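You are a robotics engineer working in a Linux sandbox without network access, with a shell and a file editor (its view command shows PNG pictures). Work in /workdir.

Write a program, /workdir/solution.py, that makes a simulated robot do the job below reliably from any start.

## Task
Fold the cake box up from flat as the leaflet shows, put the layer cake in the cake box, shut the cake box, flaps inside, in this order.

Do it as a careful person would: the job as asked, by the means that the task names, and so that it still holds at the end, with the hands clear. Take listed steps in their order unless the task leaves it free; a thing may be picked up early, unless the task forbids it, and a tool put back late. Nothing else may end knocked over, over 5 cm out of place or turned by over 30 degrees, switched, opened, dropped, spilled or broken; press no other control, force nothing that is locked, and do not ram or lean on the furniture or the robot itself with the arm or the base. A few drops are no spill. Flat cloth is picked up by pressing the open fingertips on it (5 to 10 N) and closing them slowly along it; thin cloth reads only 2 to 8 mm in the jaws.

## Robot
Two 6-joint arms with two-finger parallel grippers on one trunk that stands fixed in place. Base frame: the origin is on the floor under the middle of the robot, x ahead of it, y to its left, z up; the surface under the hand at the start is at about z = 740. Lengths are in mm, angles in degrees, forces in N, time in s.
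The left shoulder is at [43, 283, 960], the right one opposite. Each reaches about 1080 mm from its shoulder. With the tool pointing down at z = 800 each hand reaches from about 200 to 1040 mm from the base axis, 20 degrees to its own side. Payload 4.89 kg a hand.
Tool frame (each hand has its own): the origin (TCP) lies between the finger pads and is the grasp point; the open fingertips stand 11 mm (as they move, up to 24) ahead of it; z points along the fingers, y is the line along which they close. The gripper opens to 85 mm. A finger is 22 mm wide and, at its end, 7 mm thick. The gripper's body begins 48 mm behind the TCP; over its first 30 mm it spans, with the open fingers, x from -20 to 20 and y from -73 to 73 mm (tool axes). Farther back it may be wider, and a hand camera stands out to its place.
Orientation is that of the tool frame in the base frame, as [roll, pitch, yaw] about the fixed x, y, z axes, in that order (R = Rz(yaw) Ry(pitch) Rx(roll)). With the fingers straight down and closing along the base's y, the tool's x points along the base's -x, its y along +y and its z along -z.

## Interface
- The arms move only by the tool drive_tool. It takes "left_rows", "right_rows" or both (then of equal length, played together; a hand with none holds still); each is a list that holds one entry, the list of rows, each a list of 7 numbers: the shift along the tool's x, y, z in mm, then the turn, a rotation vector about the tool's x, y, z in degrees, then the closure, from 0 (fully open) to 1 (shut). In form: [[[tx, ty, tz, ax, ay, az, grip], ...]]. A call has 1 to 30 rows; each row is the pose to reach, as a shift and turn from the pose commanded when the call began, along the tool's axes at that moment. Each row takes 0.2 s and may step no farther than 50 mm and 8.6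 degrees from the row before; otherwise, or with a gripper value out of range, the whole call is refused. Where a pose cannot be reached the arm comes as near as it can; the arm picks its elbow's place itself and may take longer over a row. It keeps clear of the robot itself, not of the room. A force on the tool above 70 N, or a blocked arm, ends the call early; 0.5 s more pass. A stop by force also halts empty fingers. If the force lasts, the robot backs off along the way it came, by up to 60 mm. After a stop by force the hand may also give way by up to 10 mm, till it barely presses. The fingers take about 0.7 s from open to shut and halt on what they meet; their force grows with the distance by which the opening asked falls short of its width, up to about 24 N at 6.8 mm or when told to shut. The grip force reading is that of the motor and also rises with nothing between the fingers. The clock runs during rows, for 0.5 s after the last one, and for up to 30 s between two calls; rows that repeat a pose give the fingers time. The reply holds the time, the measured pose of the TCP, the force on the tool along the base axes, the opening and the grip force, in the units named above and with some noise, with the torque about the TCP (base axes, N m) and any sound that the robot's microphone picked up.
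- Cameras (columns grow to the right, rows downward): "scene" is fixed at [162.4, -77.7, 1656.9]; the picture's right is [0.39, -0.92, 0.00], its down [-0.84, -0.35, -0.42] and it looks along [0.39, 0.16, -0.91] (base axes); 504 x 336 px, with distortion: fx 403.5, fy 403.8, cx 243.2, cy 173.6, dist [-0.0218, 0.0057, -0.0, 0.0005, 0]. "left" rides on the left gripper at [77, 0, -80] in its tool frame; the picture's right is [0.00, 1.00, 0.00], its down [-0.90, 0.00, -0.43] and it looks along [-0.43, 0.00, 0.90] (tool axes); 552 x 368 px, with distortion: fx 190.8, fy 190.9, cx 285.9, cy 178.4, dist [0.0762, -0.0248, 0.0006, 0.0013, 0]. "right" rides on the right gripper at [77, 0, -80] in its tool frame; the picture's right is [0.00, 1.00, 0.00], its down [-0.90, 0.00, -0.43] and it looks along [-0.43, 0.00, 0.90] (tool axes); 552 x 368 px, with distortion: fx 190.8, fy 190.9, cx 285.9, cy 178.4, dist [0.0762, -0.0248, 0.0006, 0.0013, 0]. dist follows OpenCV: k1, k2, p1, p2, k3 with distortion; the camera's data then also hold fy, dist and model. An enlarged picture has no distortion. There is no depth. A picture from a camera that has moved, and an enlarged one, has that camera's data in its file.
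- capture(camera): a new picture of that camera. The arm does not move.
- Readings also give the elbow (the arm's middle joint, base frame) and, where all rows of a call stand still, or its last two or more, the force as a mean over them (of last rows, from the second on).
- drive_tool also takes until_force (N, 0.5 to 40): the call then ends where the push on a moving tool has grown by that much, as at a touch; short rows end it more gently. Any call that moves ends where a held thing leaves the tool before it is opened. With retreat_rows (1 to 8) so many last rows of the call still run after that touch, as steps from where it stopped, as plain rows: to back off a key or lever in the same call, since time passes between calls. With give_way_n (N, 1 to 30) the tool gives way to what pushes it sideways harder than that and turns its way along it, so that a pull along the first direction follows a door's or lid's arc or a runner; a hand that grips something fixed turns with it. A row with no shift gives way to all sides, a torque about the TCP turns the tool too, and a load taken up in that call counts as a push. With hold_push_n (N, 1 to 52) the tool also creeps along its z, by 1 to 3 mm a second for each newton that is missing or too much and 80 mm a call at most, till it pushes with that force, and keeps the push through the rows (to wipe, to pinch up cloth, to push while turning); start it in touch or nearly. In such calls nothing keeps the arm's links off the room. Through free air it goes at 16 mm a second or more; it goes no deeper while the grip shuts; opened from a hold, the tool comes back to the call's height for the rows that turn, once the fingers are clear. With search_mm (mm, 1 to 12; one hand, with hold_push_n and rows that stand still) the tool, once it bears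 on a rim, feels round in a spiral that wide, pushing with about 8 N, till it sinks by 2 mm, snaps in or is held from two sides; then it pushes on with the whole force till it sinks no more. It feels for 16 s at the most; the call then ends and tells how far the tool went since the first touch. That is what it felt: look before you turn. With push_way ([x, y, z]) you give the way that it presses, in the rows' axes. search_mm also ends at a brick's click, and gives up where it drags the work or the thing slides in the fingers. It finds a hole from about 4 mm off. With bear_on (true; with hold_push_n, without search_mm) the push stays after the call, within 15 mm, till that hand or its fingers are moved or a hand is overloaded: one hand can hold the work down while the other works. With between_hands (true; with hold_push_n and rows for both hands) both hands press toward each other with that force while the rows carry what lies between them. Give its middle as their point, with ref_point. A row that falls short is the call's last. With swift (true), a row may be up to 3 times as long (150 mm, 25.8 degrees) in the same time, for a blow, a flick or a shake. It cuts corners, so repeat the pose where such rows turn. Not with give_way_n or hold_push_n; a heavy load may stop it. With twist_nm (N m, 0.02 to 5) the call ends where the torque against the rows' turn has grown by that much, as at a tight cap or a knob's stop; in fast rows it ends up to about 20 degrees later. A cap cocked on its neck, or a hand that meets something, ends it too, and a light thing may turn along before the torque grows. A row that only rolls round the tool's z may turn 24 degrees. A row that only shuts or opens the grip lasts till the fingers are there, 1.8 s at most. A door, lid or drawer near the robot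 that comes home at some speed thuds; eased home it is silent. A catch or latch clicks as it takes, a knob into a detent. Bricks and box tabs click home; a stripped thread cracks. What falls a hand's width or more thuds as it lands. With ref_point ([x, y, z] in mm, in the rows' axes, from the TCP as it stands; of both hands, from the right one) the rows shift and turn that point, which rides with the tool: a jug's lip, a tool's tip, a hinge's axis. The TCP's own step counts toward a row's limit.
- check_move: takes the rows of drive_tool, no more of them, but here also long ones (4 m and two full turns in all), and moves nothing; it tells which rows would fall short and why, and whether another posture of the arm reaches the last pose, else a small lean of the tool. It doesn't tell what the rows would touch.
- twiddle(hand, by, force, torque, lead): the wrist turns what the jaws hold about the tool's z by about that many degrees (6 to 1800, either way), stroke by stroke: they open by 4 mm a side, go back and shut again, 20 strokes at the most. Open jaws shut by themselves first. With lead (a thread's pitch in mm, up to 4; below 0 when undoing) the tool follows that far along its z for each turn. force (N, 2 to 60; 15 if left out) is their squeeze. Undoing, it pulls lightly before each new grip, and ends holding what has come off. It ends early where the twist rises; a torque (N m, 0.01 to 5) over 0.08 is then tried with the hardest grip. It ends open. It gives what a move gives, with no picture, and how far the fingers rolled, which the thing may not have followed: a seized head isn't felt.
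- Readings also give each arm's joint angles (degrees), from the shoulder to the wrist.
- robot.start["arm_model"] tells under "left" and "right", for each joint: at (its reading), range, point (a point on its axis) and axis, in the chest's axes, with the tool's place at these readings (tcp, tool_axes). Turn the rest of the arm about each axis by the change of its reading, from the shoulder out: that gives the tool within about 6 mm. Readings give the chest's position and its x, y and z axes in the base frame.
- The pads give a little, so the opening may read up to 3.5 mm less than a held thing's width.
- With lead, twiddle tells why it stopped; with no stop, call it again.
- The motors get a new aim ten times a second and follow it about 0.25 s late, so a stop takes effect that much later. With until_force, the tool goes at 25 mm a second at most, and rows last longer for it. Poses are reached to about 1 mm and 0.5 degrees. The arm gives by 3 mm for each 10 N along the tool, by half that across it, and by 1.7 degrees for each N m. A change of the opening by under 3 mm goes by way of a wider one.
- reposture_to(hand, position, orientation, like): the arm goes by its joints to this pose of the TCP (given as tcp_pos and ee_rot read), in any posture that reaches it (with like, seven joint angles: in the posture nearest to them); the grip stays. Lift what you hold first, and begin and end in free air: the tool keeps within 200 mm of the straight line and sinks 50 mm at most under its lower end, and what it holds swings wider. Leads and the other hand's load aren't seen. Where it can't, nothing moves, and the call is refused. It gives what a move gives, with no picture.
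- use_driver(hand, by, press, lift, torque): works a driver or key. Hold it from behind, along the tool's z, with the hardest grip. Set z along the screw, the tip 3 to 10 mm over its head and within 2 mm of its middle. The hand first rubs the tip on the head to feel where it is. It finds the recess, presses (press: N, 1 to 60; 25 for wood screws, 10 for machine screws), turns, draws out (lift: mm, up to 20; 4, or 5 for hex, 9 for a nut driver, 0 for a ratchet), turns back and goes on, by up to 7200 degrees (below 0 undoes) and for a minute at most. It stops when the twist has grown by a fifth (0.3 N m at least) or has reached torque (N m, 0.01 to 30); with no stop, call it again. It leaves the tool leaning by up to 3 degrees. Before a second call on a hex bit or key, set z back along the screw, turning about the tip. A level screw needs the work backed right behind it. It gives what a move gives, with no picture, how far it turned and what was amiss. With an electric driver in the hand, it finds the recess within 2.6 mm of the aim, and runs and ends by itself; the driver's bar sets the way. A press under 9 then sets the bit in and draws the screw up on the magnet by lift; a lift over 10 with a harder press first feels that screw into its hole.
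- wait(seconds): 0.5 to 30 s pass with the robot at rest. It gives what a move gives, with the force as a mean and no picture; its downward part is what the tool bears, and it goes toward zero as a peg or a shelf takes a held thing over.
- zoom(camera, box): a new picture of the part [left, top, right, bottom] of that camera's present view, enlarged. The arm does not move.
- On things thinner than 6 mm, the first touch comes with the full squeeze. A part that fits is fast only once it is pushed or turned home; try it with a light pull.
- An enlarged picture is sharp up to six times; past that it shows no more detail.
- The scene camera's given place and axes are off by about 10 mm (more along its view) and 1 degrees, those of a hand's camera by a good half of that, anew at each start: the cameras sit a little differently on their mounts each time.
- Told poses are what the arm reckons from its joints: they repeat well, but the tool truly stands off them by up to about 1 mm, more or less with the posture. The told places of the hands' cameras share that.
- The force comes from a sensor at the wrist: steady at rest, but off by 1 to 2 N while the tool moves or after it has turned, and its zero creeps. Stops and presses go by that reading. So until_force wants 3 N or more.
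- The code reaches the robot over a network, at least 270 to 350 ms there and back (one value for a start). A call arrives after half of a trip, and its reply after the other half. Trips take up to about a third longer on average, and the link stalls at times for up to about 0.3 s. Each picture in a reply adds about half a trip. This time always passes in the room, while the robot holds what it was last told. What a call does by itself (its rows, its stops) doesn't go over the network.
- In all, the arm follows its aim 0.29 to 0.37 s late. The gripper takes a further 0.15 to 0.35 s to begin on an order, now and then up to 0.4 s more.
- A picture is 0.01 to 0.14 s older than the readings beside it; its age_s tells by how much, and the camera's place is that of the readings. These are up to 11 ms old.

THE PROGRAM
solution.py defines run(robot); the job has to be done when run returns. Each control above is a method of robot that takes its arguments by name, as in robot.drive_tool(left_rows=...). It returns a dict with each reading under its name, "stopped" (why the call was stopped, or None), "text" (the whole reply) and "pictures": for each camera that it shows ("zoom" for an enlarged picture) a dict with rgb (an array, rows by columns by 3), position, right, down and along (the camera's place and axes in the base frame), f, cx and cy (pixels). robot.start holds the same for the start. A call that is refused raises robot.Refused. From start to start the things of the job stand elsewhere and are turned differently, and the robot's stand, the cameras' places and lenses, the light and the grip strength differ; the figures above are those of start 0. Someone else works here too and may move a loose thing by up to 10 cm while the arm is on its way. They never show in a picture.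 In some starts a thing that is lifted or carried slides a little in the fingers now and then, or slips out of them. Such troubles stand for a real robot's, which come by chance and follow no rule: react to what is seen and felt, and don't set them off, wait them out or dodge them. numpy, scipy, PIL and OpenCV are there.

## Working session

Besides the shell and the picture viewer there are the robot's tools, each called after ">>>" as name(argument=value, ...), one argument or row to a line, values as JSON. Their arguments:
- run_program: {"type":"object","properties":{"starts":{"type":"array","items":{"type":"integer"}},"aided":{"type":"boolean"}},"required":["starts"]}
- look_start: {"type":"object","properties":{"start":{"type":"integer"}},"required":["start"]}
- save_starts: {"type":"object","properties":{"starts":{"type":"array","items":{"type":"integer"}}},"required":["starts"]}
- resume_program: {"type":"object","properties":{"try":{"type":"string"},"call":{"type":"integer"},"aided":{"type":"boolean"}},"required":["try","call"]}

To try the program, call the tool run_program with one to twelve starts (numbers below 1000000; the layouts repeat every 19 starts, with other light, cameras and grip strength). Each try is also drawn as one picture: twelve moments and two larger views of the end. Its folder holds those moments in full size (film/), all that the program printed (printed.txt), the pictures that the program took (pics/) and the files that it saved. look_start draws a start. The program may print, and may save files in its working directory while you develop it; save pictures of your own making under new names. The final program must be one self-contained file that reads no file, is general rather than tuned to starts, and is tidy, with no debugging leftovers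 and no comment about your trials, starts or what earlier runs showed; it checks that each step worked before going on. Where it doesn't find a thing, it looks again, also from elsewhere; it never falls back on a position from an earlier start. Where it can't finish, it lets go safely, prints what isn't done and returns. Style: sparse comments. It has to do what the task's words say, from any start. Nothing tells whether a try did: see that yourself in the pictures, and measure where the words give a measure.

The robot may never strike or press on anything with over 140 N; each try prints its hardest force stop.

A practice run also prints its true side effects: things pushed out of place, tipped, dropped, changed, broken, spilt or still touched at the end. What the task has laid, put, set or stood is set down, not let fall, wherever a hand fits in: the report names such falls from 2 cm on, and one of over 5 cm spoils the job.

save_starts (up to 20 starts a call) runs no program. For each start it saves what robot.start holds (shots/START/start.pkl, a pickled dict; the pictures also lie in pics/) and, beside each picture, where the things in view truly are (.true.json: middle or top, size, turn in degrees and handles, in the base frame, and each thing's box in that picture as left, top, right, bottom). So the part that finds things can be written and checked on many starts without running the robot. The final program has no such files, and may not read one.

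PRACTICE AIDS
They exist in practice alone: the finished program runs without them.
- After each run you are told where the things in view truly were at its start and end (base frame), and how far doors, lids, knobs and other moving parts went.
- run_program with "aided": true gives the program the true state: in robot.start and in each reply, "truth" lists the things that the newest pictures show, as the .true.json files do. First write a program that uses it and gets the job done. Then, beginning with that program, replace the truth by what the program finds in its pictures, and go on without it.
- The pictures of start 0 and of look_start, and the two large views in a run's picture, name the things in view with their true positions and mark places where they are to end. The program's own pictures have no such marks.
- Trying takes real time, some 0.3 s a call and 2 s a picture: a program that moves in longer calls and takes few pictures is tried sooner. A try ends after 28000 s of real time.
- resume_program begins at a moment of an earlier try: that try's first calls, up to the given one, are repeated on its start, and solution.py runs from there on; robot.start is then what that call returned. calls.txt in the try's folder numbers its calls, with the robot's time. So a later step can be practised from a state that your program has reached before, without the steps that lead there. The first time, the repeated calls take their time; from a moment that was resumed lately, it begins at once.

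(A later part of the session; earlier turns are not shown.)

```bash
cd /workdir && cat src/g_job.py
```

```text
# ---- The job ----

SIDES, EARS, WINGS = ([(name, k) for k in (1, -1)] for name in ('side', 'ear', 'wing'))
LOOKOUT = 210
HIGH = 315
GRIP = 16
CARRY = 34
CAKE_Y = 4


class Eyes:
    """Knows where the box and the cake are, and how the creases stand."""

    def __init__(self, robot):
        self.robot, self.arms = robot, Arms(robot)
        self.seats = {camera: np.zeros(6) for camera in (*HANDS, 'scene')}
        self.place, self.angles, self.locked = None, {}, False
        self.cake, self.room, self.views = None, None, []

    @property
    def B(self):
        return on_table(*self.place)

    def angle(self, name):
        return self.angles.get(name, 0)

    def see(self, camera):
        return View(self.robot.capture(camera=camera)['pictures'][camera], camera, self.seats[camera])

    def look_from(self, spots, height):
        """spots: for each hand a point of the table and a heading."""
        with suppress(OutOfReach):
            self.arms.go({hand: self.arms.route(hand, overhead(hand, xy, height, heading), self.arms.opening[hand], height)
                          for hand, (xy, heading) in spots.items()})
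        self.arms.settle(*spots)
        return [self.see(hand) for hand in spots]

    def sweep(self):
        """Pictures of the whole table, pair after pair."""
        for x, y in ((480, 0), (760, 0), (480, 200), (480, -200)):
            yield self.look_from({hand: ((x, y + 170 * SIDE[hand]), 180) for hand in HANDS}, HIGH) + [self.see('scene')]

    def find_card(self, views):
        yaws = range(0, 360, 8) if not self.locked else self.place[2] + np.arange(-48, 49, 8)
        for views in chain([views], self.sweep()):
            score, place = max((search_card(view, self.angles, (600, 100), 500, yaws) for view in views), key=first)
            if score > .34:
                return place
        raise Failed('the box is nowhere to be seen')

    def survey(self):
        """Finds the flat blank, calibrates the hands' cameras on it and maps the table."""
        views = [View(picture, camera, self.seats[camera]) for camera, picture in self.robot.start['pictures'].items()]
        for _ in range(4):
            self.place = self.find_card(views)
            middle, views = apply(self.B, MIDDLE)[:2], []
            for left, right in (((130, 180), (-330, 205)), ((-20, 80), (-300, 250)), ((230, 140), (-30, 280))):
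                views += self.look_from({'left': (middle + (-10, left[0]), left[1]), 'right': (middle + (-10, right[0]), right[1])}, HIGH)
            place = search_card(views[2], {}, self.place, 120, self.place[2] + np.arange(-24, 25, 4))[1]
            fit = Fit(views, place, {}, calibrate=True)
            if fit.share > .75:
                self.place = fit.place
                self.seats.update(fit.seats)
                view = self.find_cake(views)
                self.room = Room(views, self.place, search_board(view, self.cake)[1])
                return
            views = views[-2:]
        raise Failed('the flat blank cannot be made out')

    def find_cake(self, views):
        for views in chain([views], self.sweep()):
            score, place, view = max(((*search_cake(view, (600, 0), 500, BOARD[2]), view) for view in views), key=first)
            if score > .55:
                self.cake = fit_cake(view, place, BOARD[2] + CAKE[2])[0]
                return view
        raise Failed('the cake is nowhere to be seen')

    def loose(self):
        return [name for name in self.angles if not (self.locked and name in LOCKED) and name != 'ridge']

    def fit(self, views, place, changed):
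        rough = Fit(views, place, self.angles, self.loose(), reaches=(12, 7, 4))
        angles = rough_angles(views, rough.place, rough.angles, changed)
        return Fit(views, rough.place, angles, {*self.loose(), *changed} & PANELS.keys(), reaches=(7, 4, 3, 2.5))

    def look(self, changed=()):
        """Both hands rise over the ends of the box and look at it."""
        for attempt in range(4):
            facing = self.place[2] if abs(wrap(self.place[2] - 90)) < 80 else 90
            middle, apart = apply(self.B, MIDDLE)[:2], (90 + 25 * attempt) * np.array([cosd(facing), sind(facing)])
            views = self.look_from({HAND[k]: (middle + k * apart, facing + outward(k)) for k in (1, -1)}, LOOKOUT if attempt < 2 else HIGH)
            fit = self.fit(views, self.place, changed)
            if fit.share < .75:
                places = [search_card(view, self.angles, self.place, 150, self.place[2] + np.arange(-40, 41, 8))[1] for view in views]
                fit = max([fit] + [self.fit(views, place, [*changed, *self.loose()]) for place in places], key=lambda fit: fit.share)
            if fit.share > .55:
                moved = np.linalg.norm(fit.place[:2] - self.place[:2])
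                self.place, self.angles, self.views = fit.place, fit.angles, views
                if moved < 40:
                    return
            elif attempt:
                self.place = self.find_card(views)
        raise Failed('the box cannot be made out')

    def glance(self, *hands):
        """A last look from close by, before a touch."""
        fit = Fit([self.see(hand) for hand in hands], self.place, self.angles, self.loose(), leeway=6, reaches=(10, 6, 3, 2.5))
        if fit.share < .45 or np.linalg.norm(fit.place[:2] - self.place[:2]) > 12:
            raise Failed('the box is no longer where it was')
        self.place = fit.place


class Job(Eyes):
    def __init__(self, robot):
        super().__init__(robot)
        self.doing, self.lack = 'finding the things', 0
        self.floor = dict.fromkeys(HANDS, -.4)

    def placed(self, way):
        return [(self.B @ item[0], item[1]) if isinstance(item, tuple) else self.B @ item for item in way]

    def go(self, hand, way, **options):
        return self.arms.go({hand: self.placed(way)}, **options)

    def routes(self, targets):
        return {hand: self.arms.route(hand, self.B @ T, width, LOOKOUT) for hand, (T, width) in targets.items()}

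    def push(self, hand):
        """The force on a hand, in the box frame."""
        return self.arms.force(hand) @ self.B[:3, :3]

    def take_up(self, hand, start, hold, width=0, hover=65):
        """One hand holds the card down, and the other goes to the start of its stroke."""
        self.arms.travel(self.routes({OTHER[hand]: hold(hover), hand: (raised(start, hover), width)}))
        self.glance(*HANDS)
        self.go(OTHER[hand], [hold(5)])
        self.arms.settle(OTHER[hand])
        self.arms.bear(OTHER[hand], 25)
        self.glance(hand)
        self.go(hand, [start])
        self.arms.settle(hand)

    def feel_table(self, hand, finger, d):
        """The height at which the fingertip just bears on the table, or would if the table reached so far."""
        for z in self.floor[hand] - np.array([.3, 1.3, 2.3]):
            self.go(hand, [finger(d, z)] * 3)
            if self.push(hand)[2] > 1.2:
                self.floor[hand] = z + .3 * (self.push(hand)[2] - 1.5)
                return self.floor[hand]
        self.go(hand, [finger(d, self.floor[hand] + .5)] * 2)
        return self.floor[hand] + .5

    def catch(self, hand, finger, reach, force):
        """Slides the fingertip along the table till it bears on the card's edge.
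        Returns by how much the edge lay farther out than expected, and the distance and height aimed at."""
        out, z, d = (finger(1, 0) - finger(0, 0))[:3, 3], self.feel_table(hand, finger, reach + 5), reach - 2.2
        for _ in range(7):
            self.go(hand, [finger(d, z)] * 3, step=4)
            push = self.push(hand) @ out
            if push > force:
                edge = (np.linalg.inv(self.B) @ self.arms.place(hand) - finger(0, 0))[:3, 3] @ out
                return np.clip(edge - reach + .5, -5, 2), d, z
            d -= np.clip(.3 * (force + 1.5 - push), .8, 2.2)
        raise Failed("the finger did not catch the card's edge")

    def stroke(self, hand, finger, reach, force, top, back, now):
        """Lifts a panel by its edge, leads it round its crease to top, and eases it back."""
        off, d, z = self.catch(hand, finger, reach, force) if now < 12 else (0, reach - 3, 1)

        def arc(a):
            if a > 90:
                return finger(off + (reach - 7) * cosd(a) + .8 * sind(a), (reach - 7) * sind(a) - .8 * cosd(a) + z + 1.2)
            late = np.interp(a, [45, 90], [0, 1])
            radius = (d - off) * (1 - late) + reach * late
            return finger(off + radius * cosd(a) + .8 * sind(a) * late, radius * sind(a) - 7 * late + z + .4)
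        self.go(hand, [arc(a) for a in (3, 7, 13, 22, 33, *np.linspace(45, top, int((top - 46) / 15) + 2), top, top)])
        self.go(hand, [arc(a) for a in np.linspace(top, back, 5)[1:]])

    # The walls

    def fold_side(self, k, hand, y=0, swing=0):
        finger = end_finger(k, 91, y)
        self.take_up(hand, finger(47, 8), holder(-k, 55, y, 56, swing))
        self.stroke(hand, finger, 42, 7, 160, 60, self.angle(('side', k)))
        self.angles.update({('side', k): 83, ('ear', k): -27})

    def first_side(self):
        """A side that stands is the handle by which the box is then moved."""
        goal, _ = self.best_place(WALL_STAGE)
        for _, k, hand, y, swing in self.room.first_folds(self.place, goal):
            finger, hold = end_finger(k, 91, y), holder(-k, 55, y, 56, swing)
            ways = self.routes({OTHER[hand]: hold(0), hand: (finger(50, 0), 0)})
            ways[hand] += self.placed([finger(0, 35), finger(-35, 12)])
            if self.arms.clear_ways(ways):
                return self.fold_side(k, hand, y, swing)
        raise Failed('neither side of the blank is within reach')

    def best_place(self, stage):
        if stage is WALL_STAGE:
            goal, lack = self.room.work_place(self.place, [WALL_STAGE, LID_STAGE])
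            if lack <= 0:
                return goal, lack
        return self.room.work_place(self.place, [stage])

    def slide(self, goal):
        """Leads the box over the table by a side that stands."""
        ends = [k for k in (1, -1) if self.angle(('side', k)) > 60]
        for _, k, hand, flip, path in self.room.slides(self.place, goal, self.angles, ends):
            grip, other = wall_grip(k, flip), OTHER[hand]
            ways = self.routes({hand: (raised(grip, 60), 40)})
            ways[other] = self.arms.route(other, overhead(other, (400, 560 * SIDE[other]), HIGH, 180 - 45 * SIDE[other]), self.arms.opening[other], HIGH)
            way = list(path @ grip)
            if way and self.arms.clear_ways({**ways, hand: ways[hand] + way[::-2][::-1]}):
                break
        else:
            raise Failed('the box cannot be led to where both hands reach it')
        self.arms.travel(ways)
        self.glance(hand)
        self.go(hand, [grip])
        self.go(hand, [(grip, 0)])
        self.arms.go({hand: way}, step=22, twist=7)
        self.place = planar(path[-1])
        self.go(hand, [(grip, 30)])

    def fold_ear(self, k):
        hand = HAND[k]
        self.take_up(hand, ear_finger(k, -55), holder(-k, 50, 55, 50))
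        self.go(hand, [ear_finger(k, a) for a in (-40, -25, -10, 5, 20, 34, 48, 62, 76, 90, 104, 118, 132, 145, 145, 145)], step=15)
        self.go(hand, [ear_finger(k, a) for a in (124, 102, 81, 60)])
        self.angles.update({('side', k): 77, ('ear', k): 75})

    def hook_inner(self):
        finger = front_finger(-96.5)
        self.take_up('left', finger(46.5, 8), holder(-1, 50, 55, 50))
        self.stroke('left', finger, 41, 9.5, 158, 60, self.angle('inner'))
        self.angles.update(ridge=6, inner=76)

    def raise_front(self):
        finger = front_finger(-49.5)
        self.take_up('left', finger(62, 8), holder(-1, 50, 55, 50))
        self.stroke('left', finger, 47.5, 8, 75, 75, self.angle('front'))
        self.go('left', [finger(60, 50)])
        self.angles.update({'front': 36, **dict.fromkeys(SIDES, 73)})

    def lock_front(self):
        """Rolls the inner wall over the ears, pinches the double wall lightly and presses its tabs into their slots."""
        start, width = straddle(28, 75, 20, 22)
        self.take_up('left', start, holder(-1, 50, 55, 50), width)
        self.go('left', [straddle(front, inner, 20, slack) for front, inner, slack in (
            (38, 82, 20), (48, 88, 17), (56, 96, 14), (62, 105, 10), (64, 108, 5), (66, 108, 0))], step=6, smooth=True)
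        self.go('left', [straddle(front, inner, 20) for front, inner in ((72, 108), (78, 108), (84, 109), (89, 112))], step=5, smooth=True)
        self.go('left', [straddle(90, inner, lean) for inner, lean in (
            (120, 18), (130, 15), (140, 11), (150, 7), (160, 3), (170, 0), (180, 0))], step=2, smooth=True)
        pinch = straddle(90, 180, 0)[0]
        self.go('left', [(pinch, 0)] * 3)
        pinch = shifted(pinch, [0, .5, 0])
        self.go('left', [(pinch, 9)])
        self.go('left', [(pinch, 6)])
        self.arms.go({'right': [raised(self.arms.aim['right'], 70), *self.placed([ridge_finger(70), ridge_finger(56)])]})
        self.arms.settle('right')
        for z in (43, 37, 31, 26, 22, 18):
            self.go('right', [ridge_finger(z)] * 2)
            if self.push('right')[2] > 50:
                break
        self.go('right', [ridge_finger(50), ridge_finger(90)])
        self.go('left', [(pinch, 30)])
        self.angles.update(LOCKED)

    # The lid's flaps

    def crease_wing(self, k):
        finger = end_finger(k, 87.5, 150)
        self.take_up(HAND[k], finger(40, 8), holder(-k, 35, 113, 30))
        self.stroke(HAND[k], finger, 34.8, 7, 88, 45, self.angle(('wing', k)))
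        self.angles['wing', k] = 44

    def crease_flap(self):
        finger = rear_finger(183.6, -30)
        self.take_up('right', finger(40, 8), holder(1, 30, 113, 30))
        self.stroke('right', finger, 34, 10.5, 130, 50, self.angle('flap'))
        self.angles['flap'] = 64

    # The cake

    def sight_cake(self):
        """Brings the right hand close over the cake, wherever it lies by now. Returns the pose that grips it, and how high it lies."""
        self.look_from({'left': (apply(self.B, MIDDLE + (175, 0, 0)), self.place[2])}, LOOKOUT)
        for height in (LOOKOUT, 105, 105, 105, 105, 105):
            before, heading = self.cake, 240 + wrap(2 * (self.cake[2] - 240)) / 2
            self.arms.opening['right'] = 64 if self.in_box(self.cake, 40) else 85
            view, = self.look_from({'right': (self.cake, heading)}, height)
            bottom = np.interp(self.room.grid.read(self.room.from_low, self.cake), [-15, 25], [BOARD[2], 1])
            score, place = search_cake(view, self.cake, 130, bottom)
            if score < .5:
                self.find_cake(self.look_from({'right': (self.cake, heading)}, HIGH))
                continue
            self.cake, share = fit_cake(view, place, bottom + CAKE[2])
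            if height < LOOKOUT and share > .4 and np.linalg.norm((self.cake - before)[:2]) < 10:
                heading += wrap(2 * (self.cake[2] - heading)) / 2
                return on_table(*self.cake[:2], heading) @ cake_grip(0, 0, GRIP, 0), bottom
        raise Failed('the cake cannot be made out')

    def in_box(self, cake, leeway):
        x, y, _ = apply(np.linalg.inv(self.B), [*cake[:2], TABLE])
        return max(abs(x) / 1.7, abs(y - CAKE_Y), abs(wrap(2 * (cake[2] - self.place[2]))) / 2) < leeway

    def cake_is_in(self):
        score, place = max((search_cake(view, self.place, 40, 1) for view in self.views), key=first)
        if score > .5:
            self.cake = place
        return score > .5 and self.in_box(self.cake, 8)

    def put_cake(self):
        grip, bottom = self.sight_cake()
        self.arms.go({'right': [grip]}, step=25)
        self.arms.go({'right': [(grip, CAKE[1] - 3)]})
        try:
            if self.arms.width('right') < CAKE[1] - 3.1:
                raise Failed('the fingers missed the cake')
            self.carry_cake(np.linalg.inv(self.B) @ grip, GRIP - bottom)
        finally:
            self.set_cake_down()

    def carry_cake(self, grip, rise):
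        """Carries the cake low, over the lid that lies flat, and in through the open back of the box. rise: the fingertips over its bottom."""
        x, y, heading = planar(grip)
        out = np.sign(x) * max(abs(x), 200)
        to_lid = [(x, y, CARRY, heading)] + [(out, y, CARRY, heading), (out, 100, CARRY, 180)] * int(y < 70) + [(0, 100, CARRY, 180), (0, 90, 15, 180)]
        for way in [to_lid, [(0, CAKE_Y, 15, 180)]][int(self.in_box(self.cake, 40)):]:
            self.glance('left')
            if not self.go('right', [cake_grip(x, y, z + rise, heading) for x, y, z, heading in way], step=25, twist=6, carrying=True):
                self.arms.opening['right'] = 85
                raise Failed('the cake slipped out of the fingers')

    def set_cake_down(self):
        if self.arms.opening['right'] < CAKE[1]:
            self.arms.resync('right')
            T = self.arms.aim['right']
            self.arms.go({'right': [raised(T, TABLE + 3 + tips(CAKE[1]) - T[2, 3])]}, step=2, until_force=4, carrying=True)
        self.cake = planar(self.arms.place('right'))
        self.arms.go({'right': [(self.arms.aim['right'], max(self.arms.width('right'), CAKE[1]) + 9)]})

    # The lid

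    def crease_lid(self):
        """Stands the back wall up and bends the lid over it, so that both creases give from then on."""
        finger = rear_finger(49.6, -30)
        self.take_up('right', finger(162, 8), ridge_holder)
        self.go('right', [finger(142.4, 8)], step=10)
        off, d, z = self.catch('right', finger, 134.8, 6) if self.angle('back') < 8 else (0, 128, 1)
        off = min(off, 0)

        def arc(a):
            radius = np.interp(a, [10, 45], [d - off, 133.8])
            return finger(off + radius * cosd(a) + np.interp(a, [45, 90], [0, .8]), radius * sind(a) + .4 + z - np.interp(a, [60, 90], [0, 7]))

        def over(lid):
            y, height = lid_point(92, lid, 83, -.8)
            return finger(y + off - 49.6, height)
        self.go('right', [arc(a) for a in (1, 2.5, 5, 9, 14, 20, 27, 34, 42, 50, 58, 66, 78, 90)])
        self.go('right', [over(lid) for lid in (8, 18, 28, 38, 47, 47)], step=12)
        self.go('left', [ridge_holder(10), shifted(ridge_holder(20)[0], [60, 0, 0])])
        self.go('right', [over(lid) for lid in (54, 61, 68, 68, 68)], step=12)
        self.go('right', [over(50), over(28), over(0), arc(70), finger(110, 110)])
        self.angles.update({'back': 38, 'lid': 35, **dict.fromkeys(WINGS, 36)})

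    def guide(self, way, step):
        self.arms.go({HAND[k]: self.placed([lid_guide(k, *stop) for stop in way]) for k in (1, -1)}, step=step)

    def tuck_lid(self):
        """Lowers the lid with its wings pressed in. The fingers keep the back wall leaning, so that the flap comes down behind the front wall."""
        y, z = lid_point(self.angle('back'), self.angle('lid'), 92, 0)
        starts = {HAND[k]: lid_guide(k, 56, 44, 70, 69, .6, -75) for k in (1, -1)}
        self.arms.travel(self.routes({hand: (shifted(T, [0, max(y - 110, 0), 0]), width) for hand, (T, width) in starts.items()}))
        self.glance(*HANDS)
        self.arms.settle(*HANDS)
        self.guide([(56, 44, 68, 69, .6)] * 2, 15)
        self.guide([(56, 44, 68, 60, .8), (56, 44, 68, 52, .95), *[(56, 44, 68, 44)] * 2], 8)
        self.guide([(55, 59, 62, 44), (54, 74, 55.5, 44), (53, 87, 50.5, 44), (52, 95, 47.5, 44)], 8)
        self.guide([(52, 95, 47.5, 57)] * 2, 4)
        self.guide([(52, 106, 48, 58), *[(52, 118, 48, 58)] * 3], 4)
        self.guide([(52, 118, 48, 58, 1, -15)], 4)
        self.angles.update({'back': 52, 'lid': 116, **dict.fromkeys(WINGS, 88)})

    def push_home(self):
        """Pushes the back wall upright while the other hand holds the box and keeps the lid down."""
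        finger = rear_finger(49.6, -8, -15)
        edge = lambda a, slack=0: finger(42 * cosd(a) + .8 + slack, 42 * sind(a) - 10)
        now = min(self.angle('back') - 10, 70)
        self.take_up('right', edge(now, 6), lid_holder)
        self.go('right', [edge(a) for a in np.linspace(now, 88, 8)] + [edge(88)], step=4)
        for slack in (-1.5, -3, -4.5, -6):
            if self.push('right')[1] > 12:
                break
            self.go('right', [edge(88, slack)] * 3)
        self.go('right', [edge(88, 4), edge(88, 18)], step=5)
        self.angles.update(back=88, lid=92, flap=90)

    def lid_slope(self):
        return 180 - self.angle('back') - self.angle('lid')

    def tucked(self):
        flap_tip = apply(folded(np.eye(4), self.angles)['flap'], [0, 217.6, 0])
        return self.lid_slope() < 22 and min(map(self.angle, WINGS)) > 75 and flap_tip[1] > -49

    def shut_box(self):
        lid = ['back', 'lid', 'flap', *WINGS]
        self.achieve('creasing the lid', lambda: self.angle('back') > 22 and self.angle('lid') > 16, self.crease_lid, lid[:2])
        self.achieve('tucking the flaps in', self.tucked, self.tuck_lid, lid)
        self.achieve('pushing the lid home', lambda: self.tucked() and self.angle('back') > 84 and self.lid_slope() < 6, self.push_home, lid)

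    # The order of the work

    def achieve(self, what, done, action, creases=(), stage=None):
        """Acts and looks till the step is seen to be done."""
        self.doing = what
        for _ in range(5):
            if done():
                return
            try:
                if stage and self.room.lack(self.B, stage)[0] > max(self.lack, 0) + 5:
                    self.settle_at(stage)
                action()
            except Failed as trouble:
                print(f'{what}: {trouble}')
                self.let_go()
            self.look(creases)
        if not done():
            raise Failed('it did not work in five attempts')

    def settle_at(self, stage):
        goal, self.lack = self.best_place(stage)
        for attempt in range(4):
            self.slide(goal)
            self.look()
            arrived = np.abs(self.place - goal)[:2].max() < 6 and abs(wrap(self.place - goal)[2]) < 3
            if arrived or attempt and self.room.lack(self.B, stage)[0] < max(self.lack, 0) + 3:
                return
        raise Failed('the box did not get to where both hands reach it')

    def let_go(self):
        """Opens the fingers a little, where they are."""
        for hand in HANDS:
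            self.arms.resync(hand)
        with suppress(Failed):
            self.arms.go({hand: [(self.arms.aim[hand], min(self.arms.width(hand) + 8, 85))] for hand in HANDS})

    def withdraw(self):
        with suppress(Failed):
            self.arms.go({hand: self.arms.route(hand, self.arms.aim[hand], self.arms.opening[hand], HIGH)[:2] for hand in HANDS})

    def fold_box(self):
        above = lambda name, angle: lambda: self.angle(name) > angle
        self.achieve('folding up a side', lambda: max(map(self.angle, SIDES)) > 60, self.first_side, SIDES)
        for k in (1, -1):
            self.achieve('folding up the sides', above(('side', k), 60), lambda: self.fold_side(k, HAND[k]), [('side', k)], WALL_STAGE)
        for k in (1, -1):
            self.achieve('folding the ears in', above(('ear', k), 55), lambda: self.fold_ear(k), [('ear', k)], WALL_STAGE)
        self.achieve('creasing the inner wall', above('inner', 50), self.hook_inner, ['inner'], WALL_STAGE)
        self.achieve('raising the front wall', above('front', 22), self.raise_front, ['front'], WALL_STAGE)
        self.achieve('locking the front wall', above('front', 80), self.lock_front, ['front'], WALL_STAGE)
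        self.locked = True
        self.angles.update(LOCKED)
        for k in (1, -1):
            self.achieve("creasing the lid's wings", above(('wing', k), 25), lambda: self.crease_wing(k), [('wing', k)], LID_STAGE)
        self.achieve("creasing the lid's flap", above('flap', 40), self.crease_flap, ['flap'], LID_STAGE)


def run(robot):
    job = Job(robot)
    try:
        job.survey()
        job.fold_box()
        job.achieve('putting the cake in', job.cake_is_in, job.put_cake, stage=LID_STAGE)
        job.shut_box()
        print('The box is folded up and shut, with the cake in it.')
    except (Failed, robot.Refused) as trouble:
        print(f'Not done: {job.doing} and what comes after it ({trouble}).')
        job.let_go()
    job.withdraw()
```

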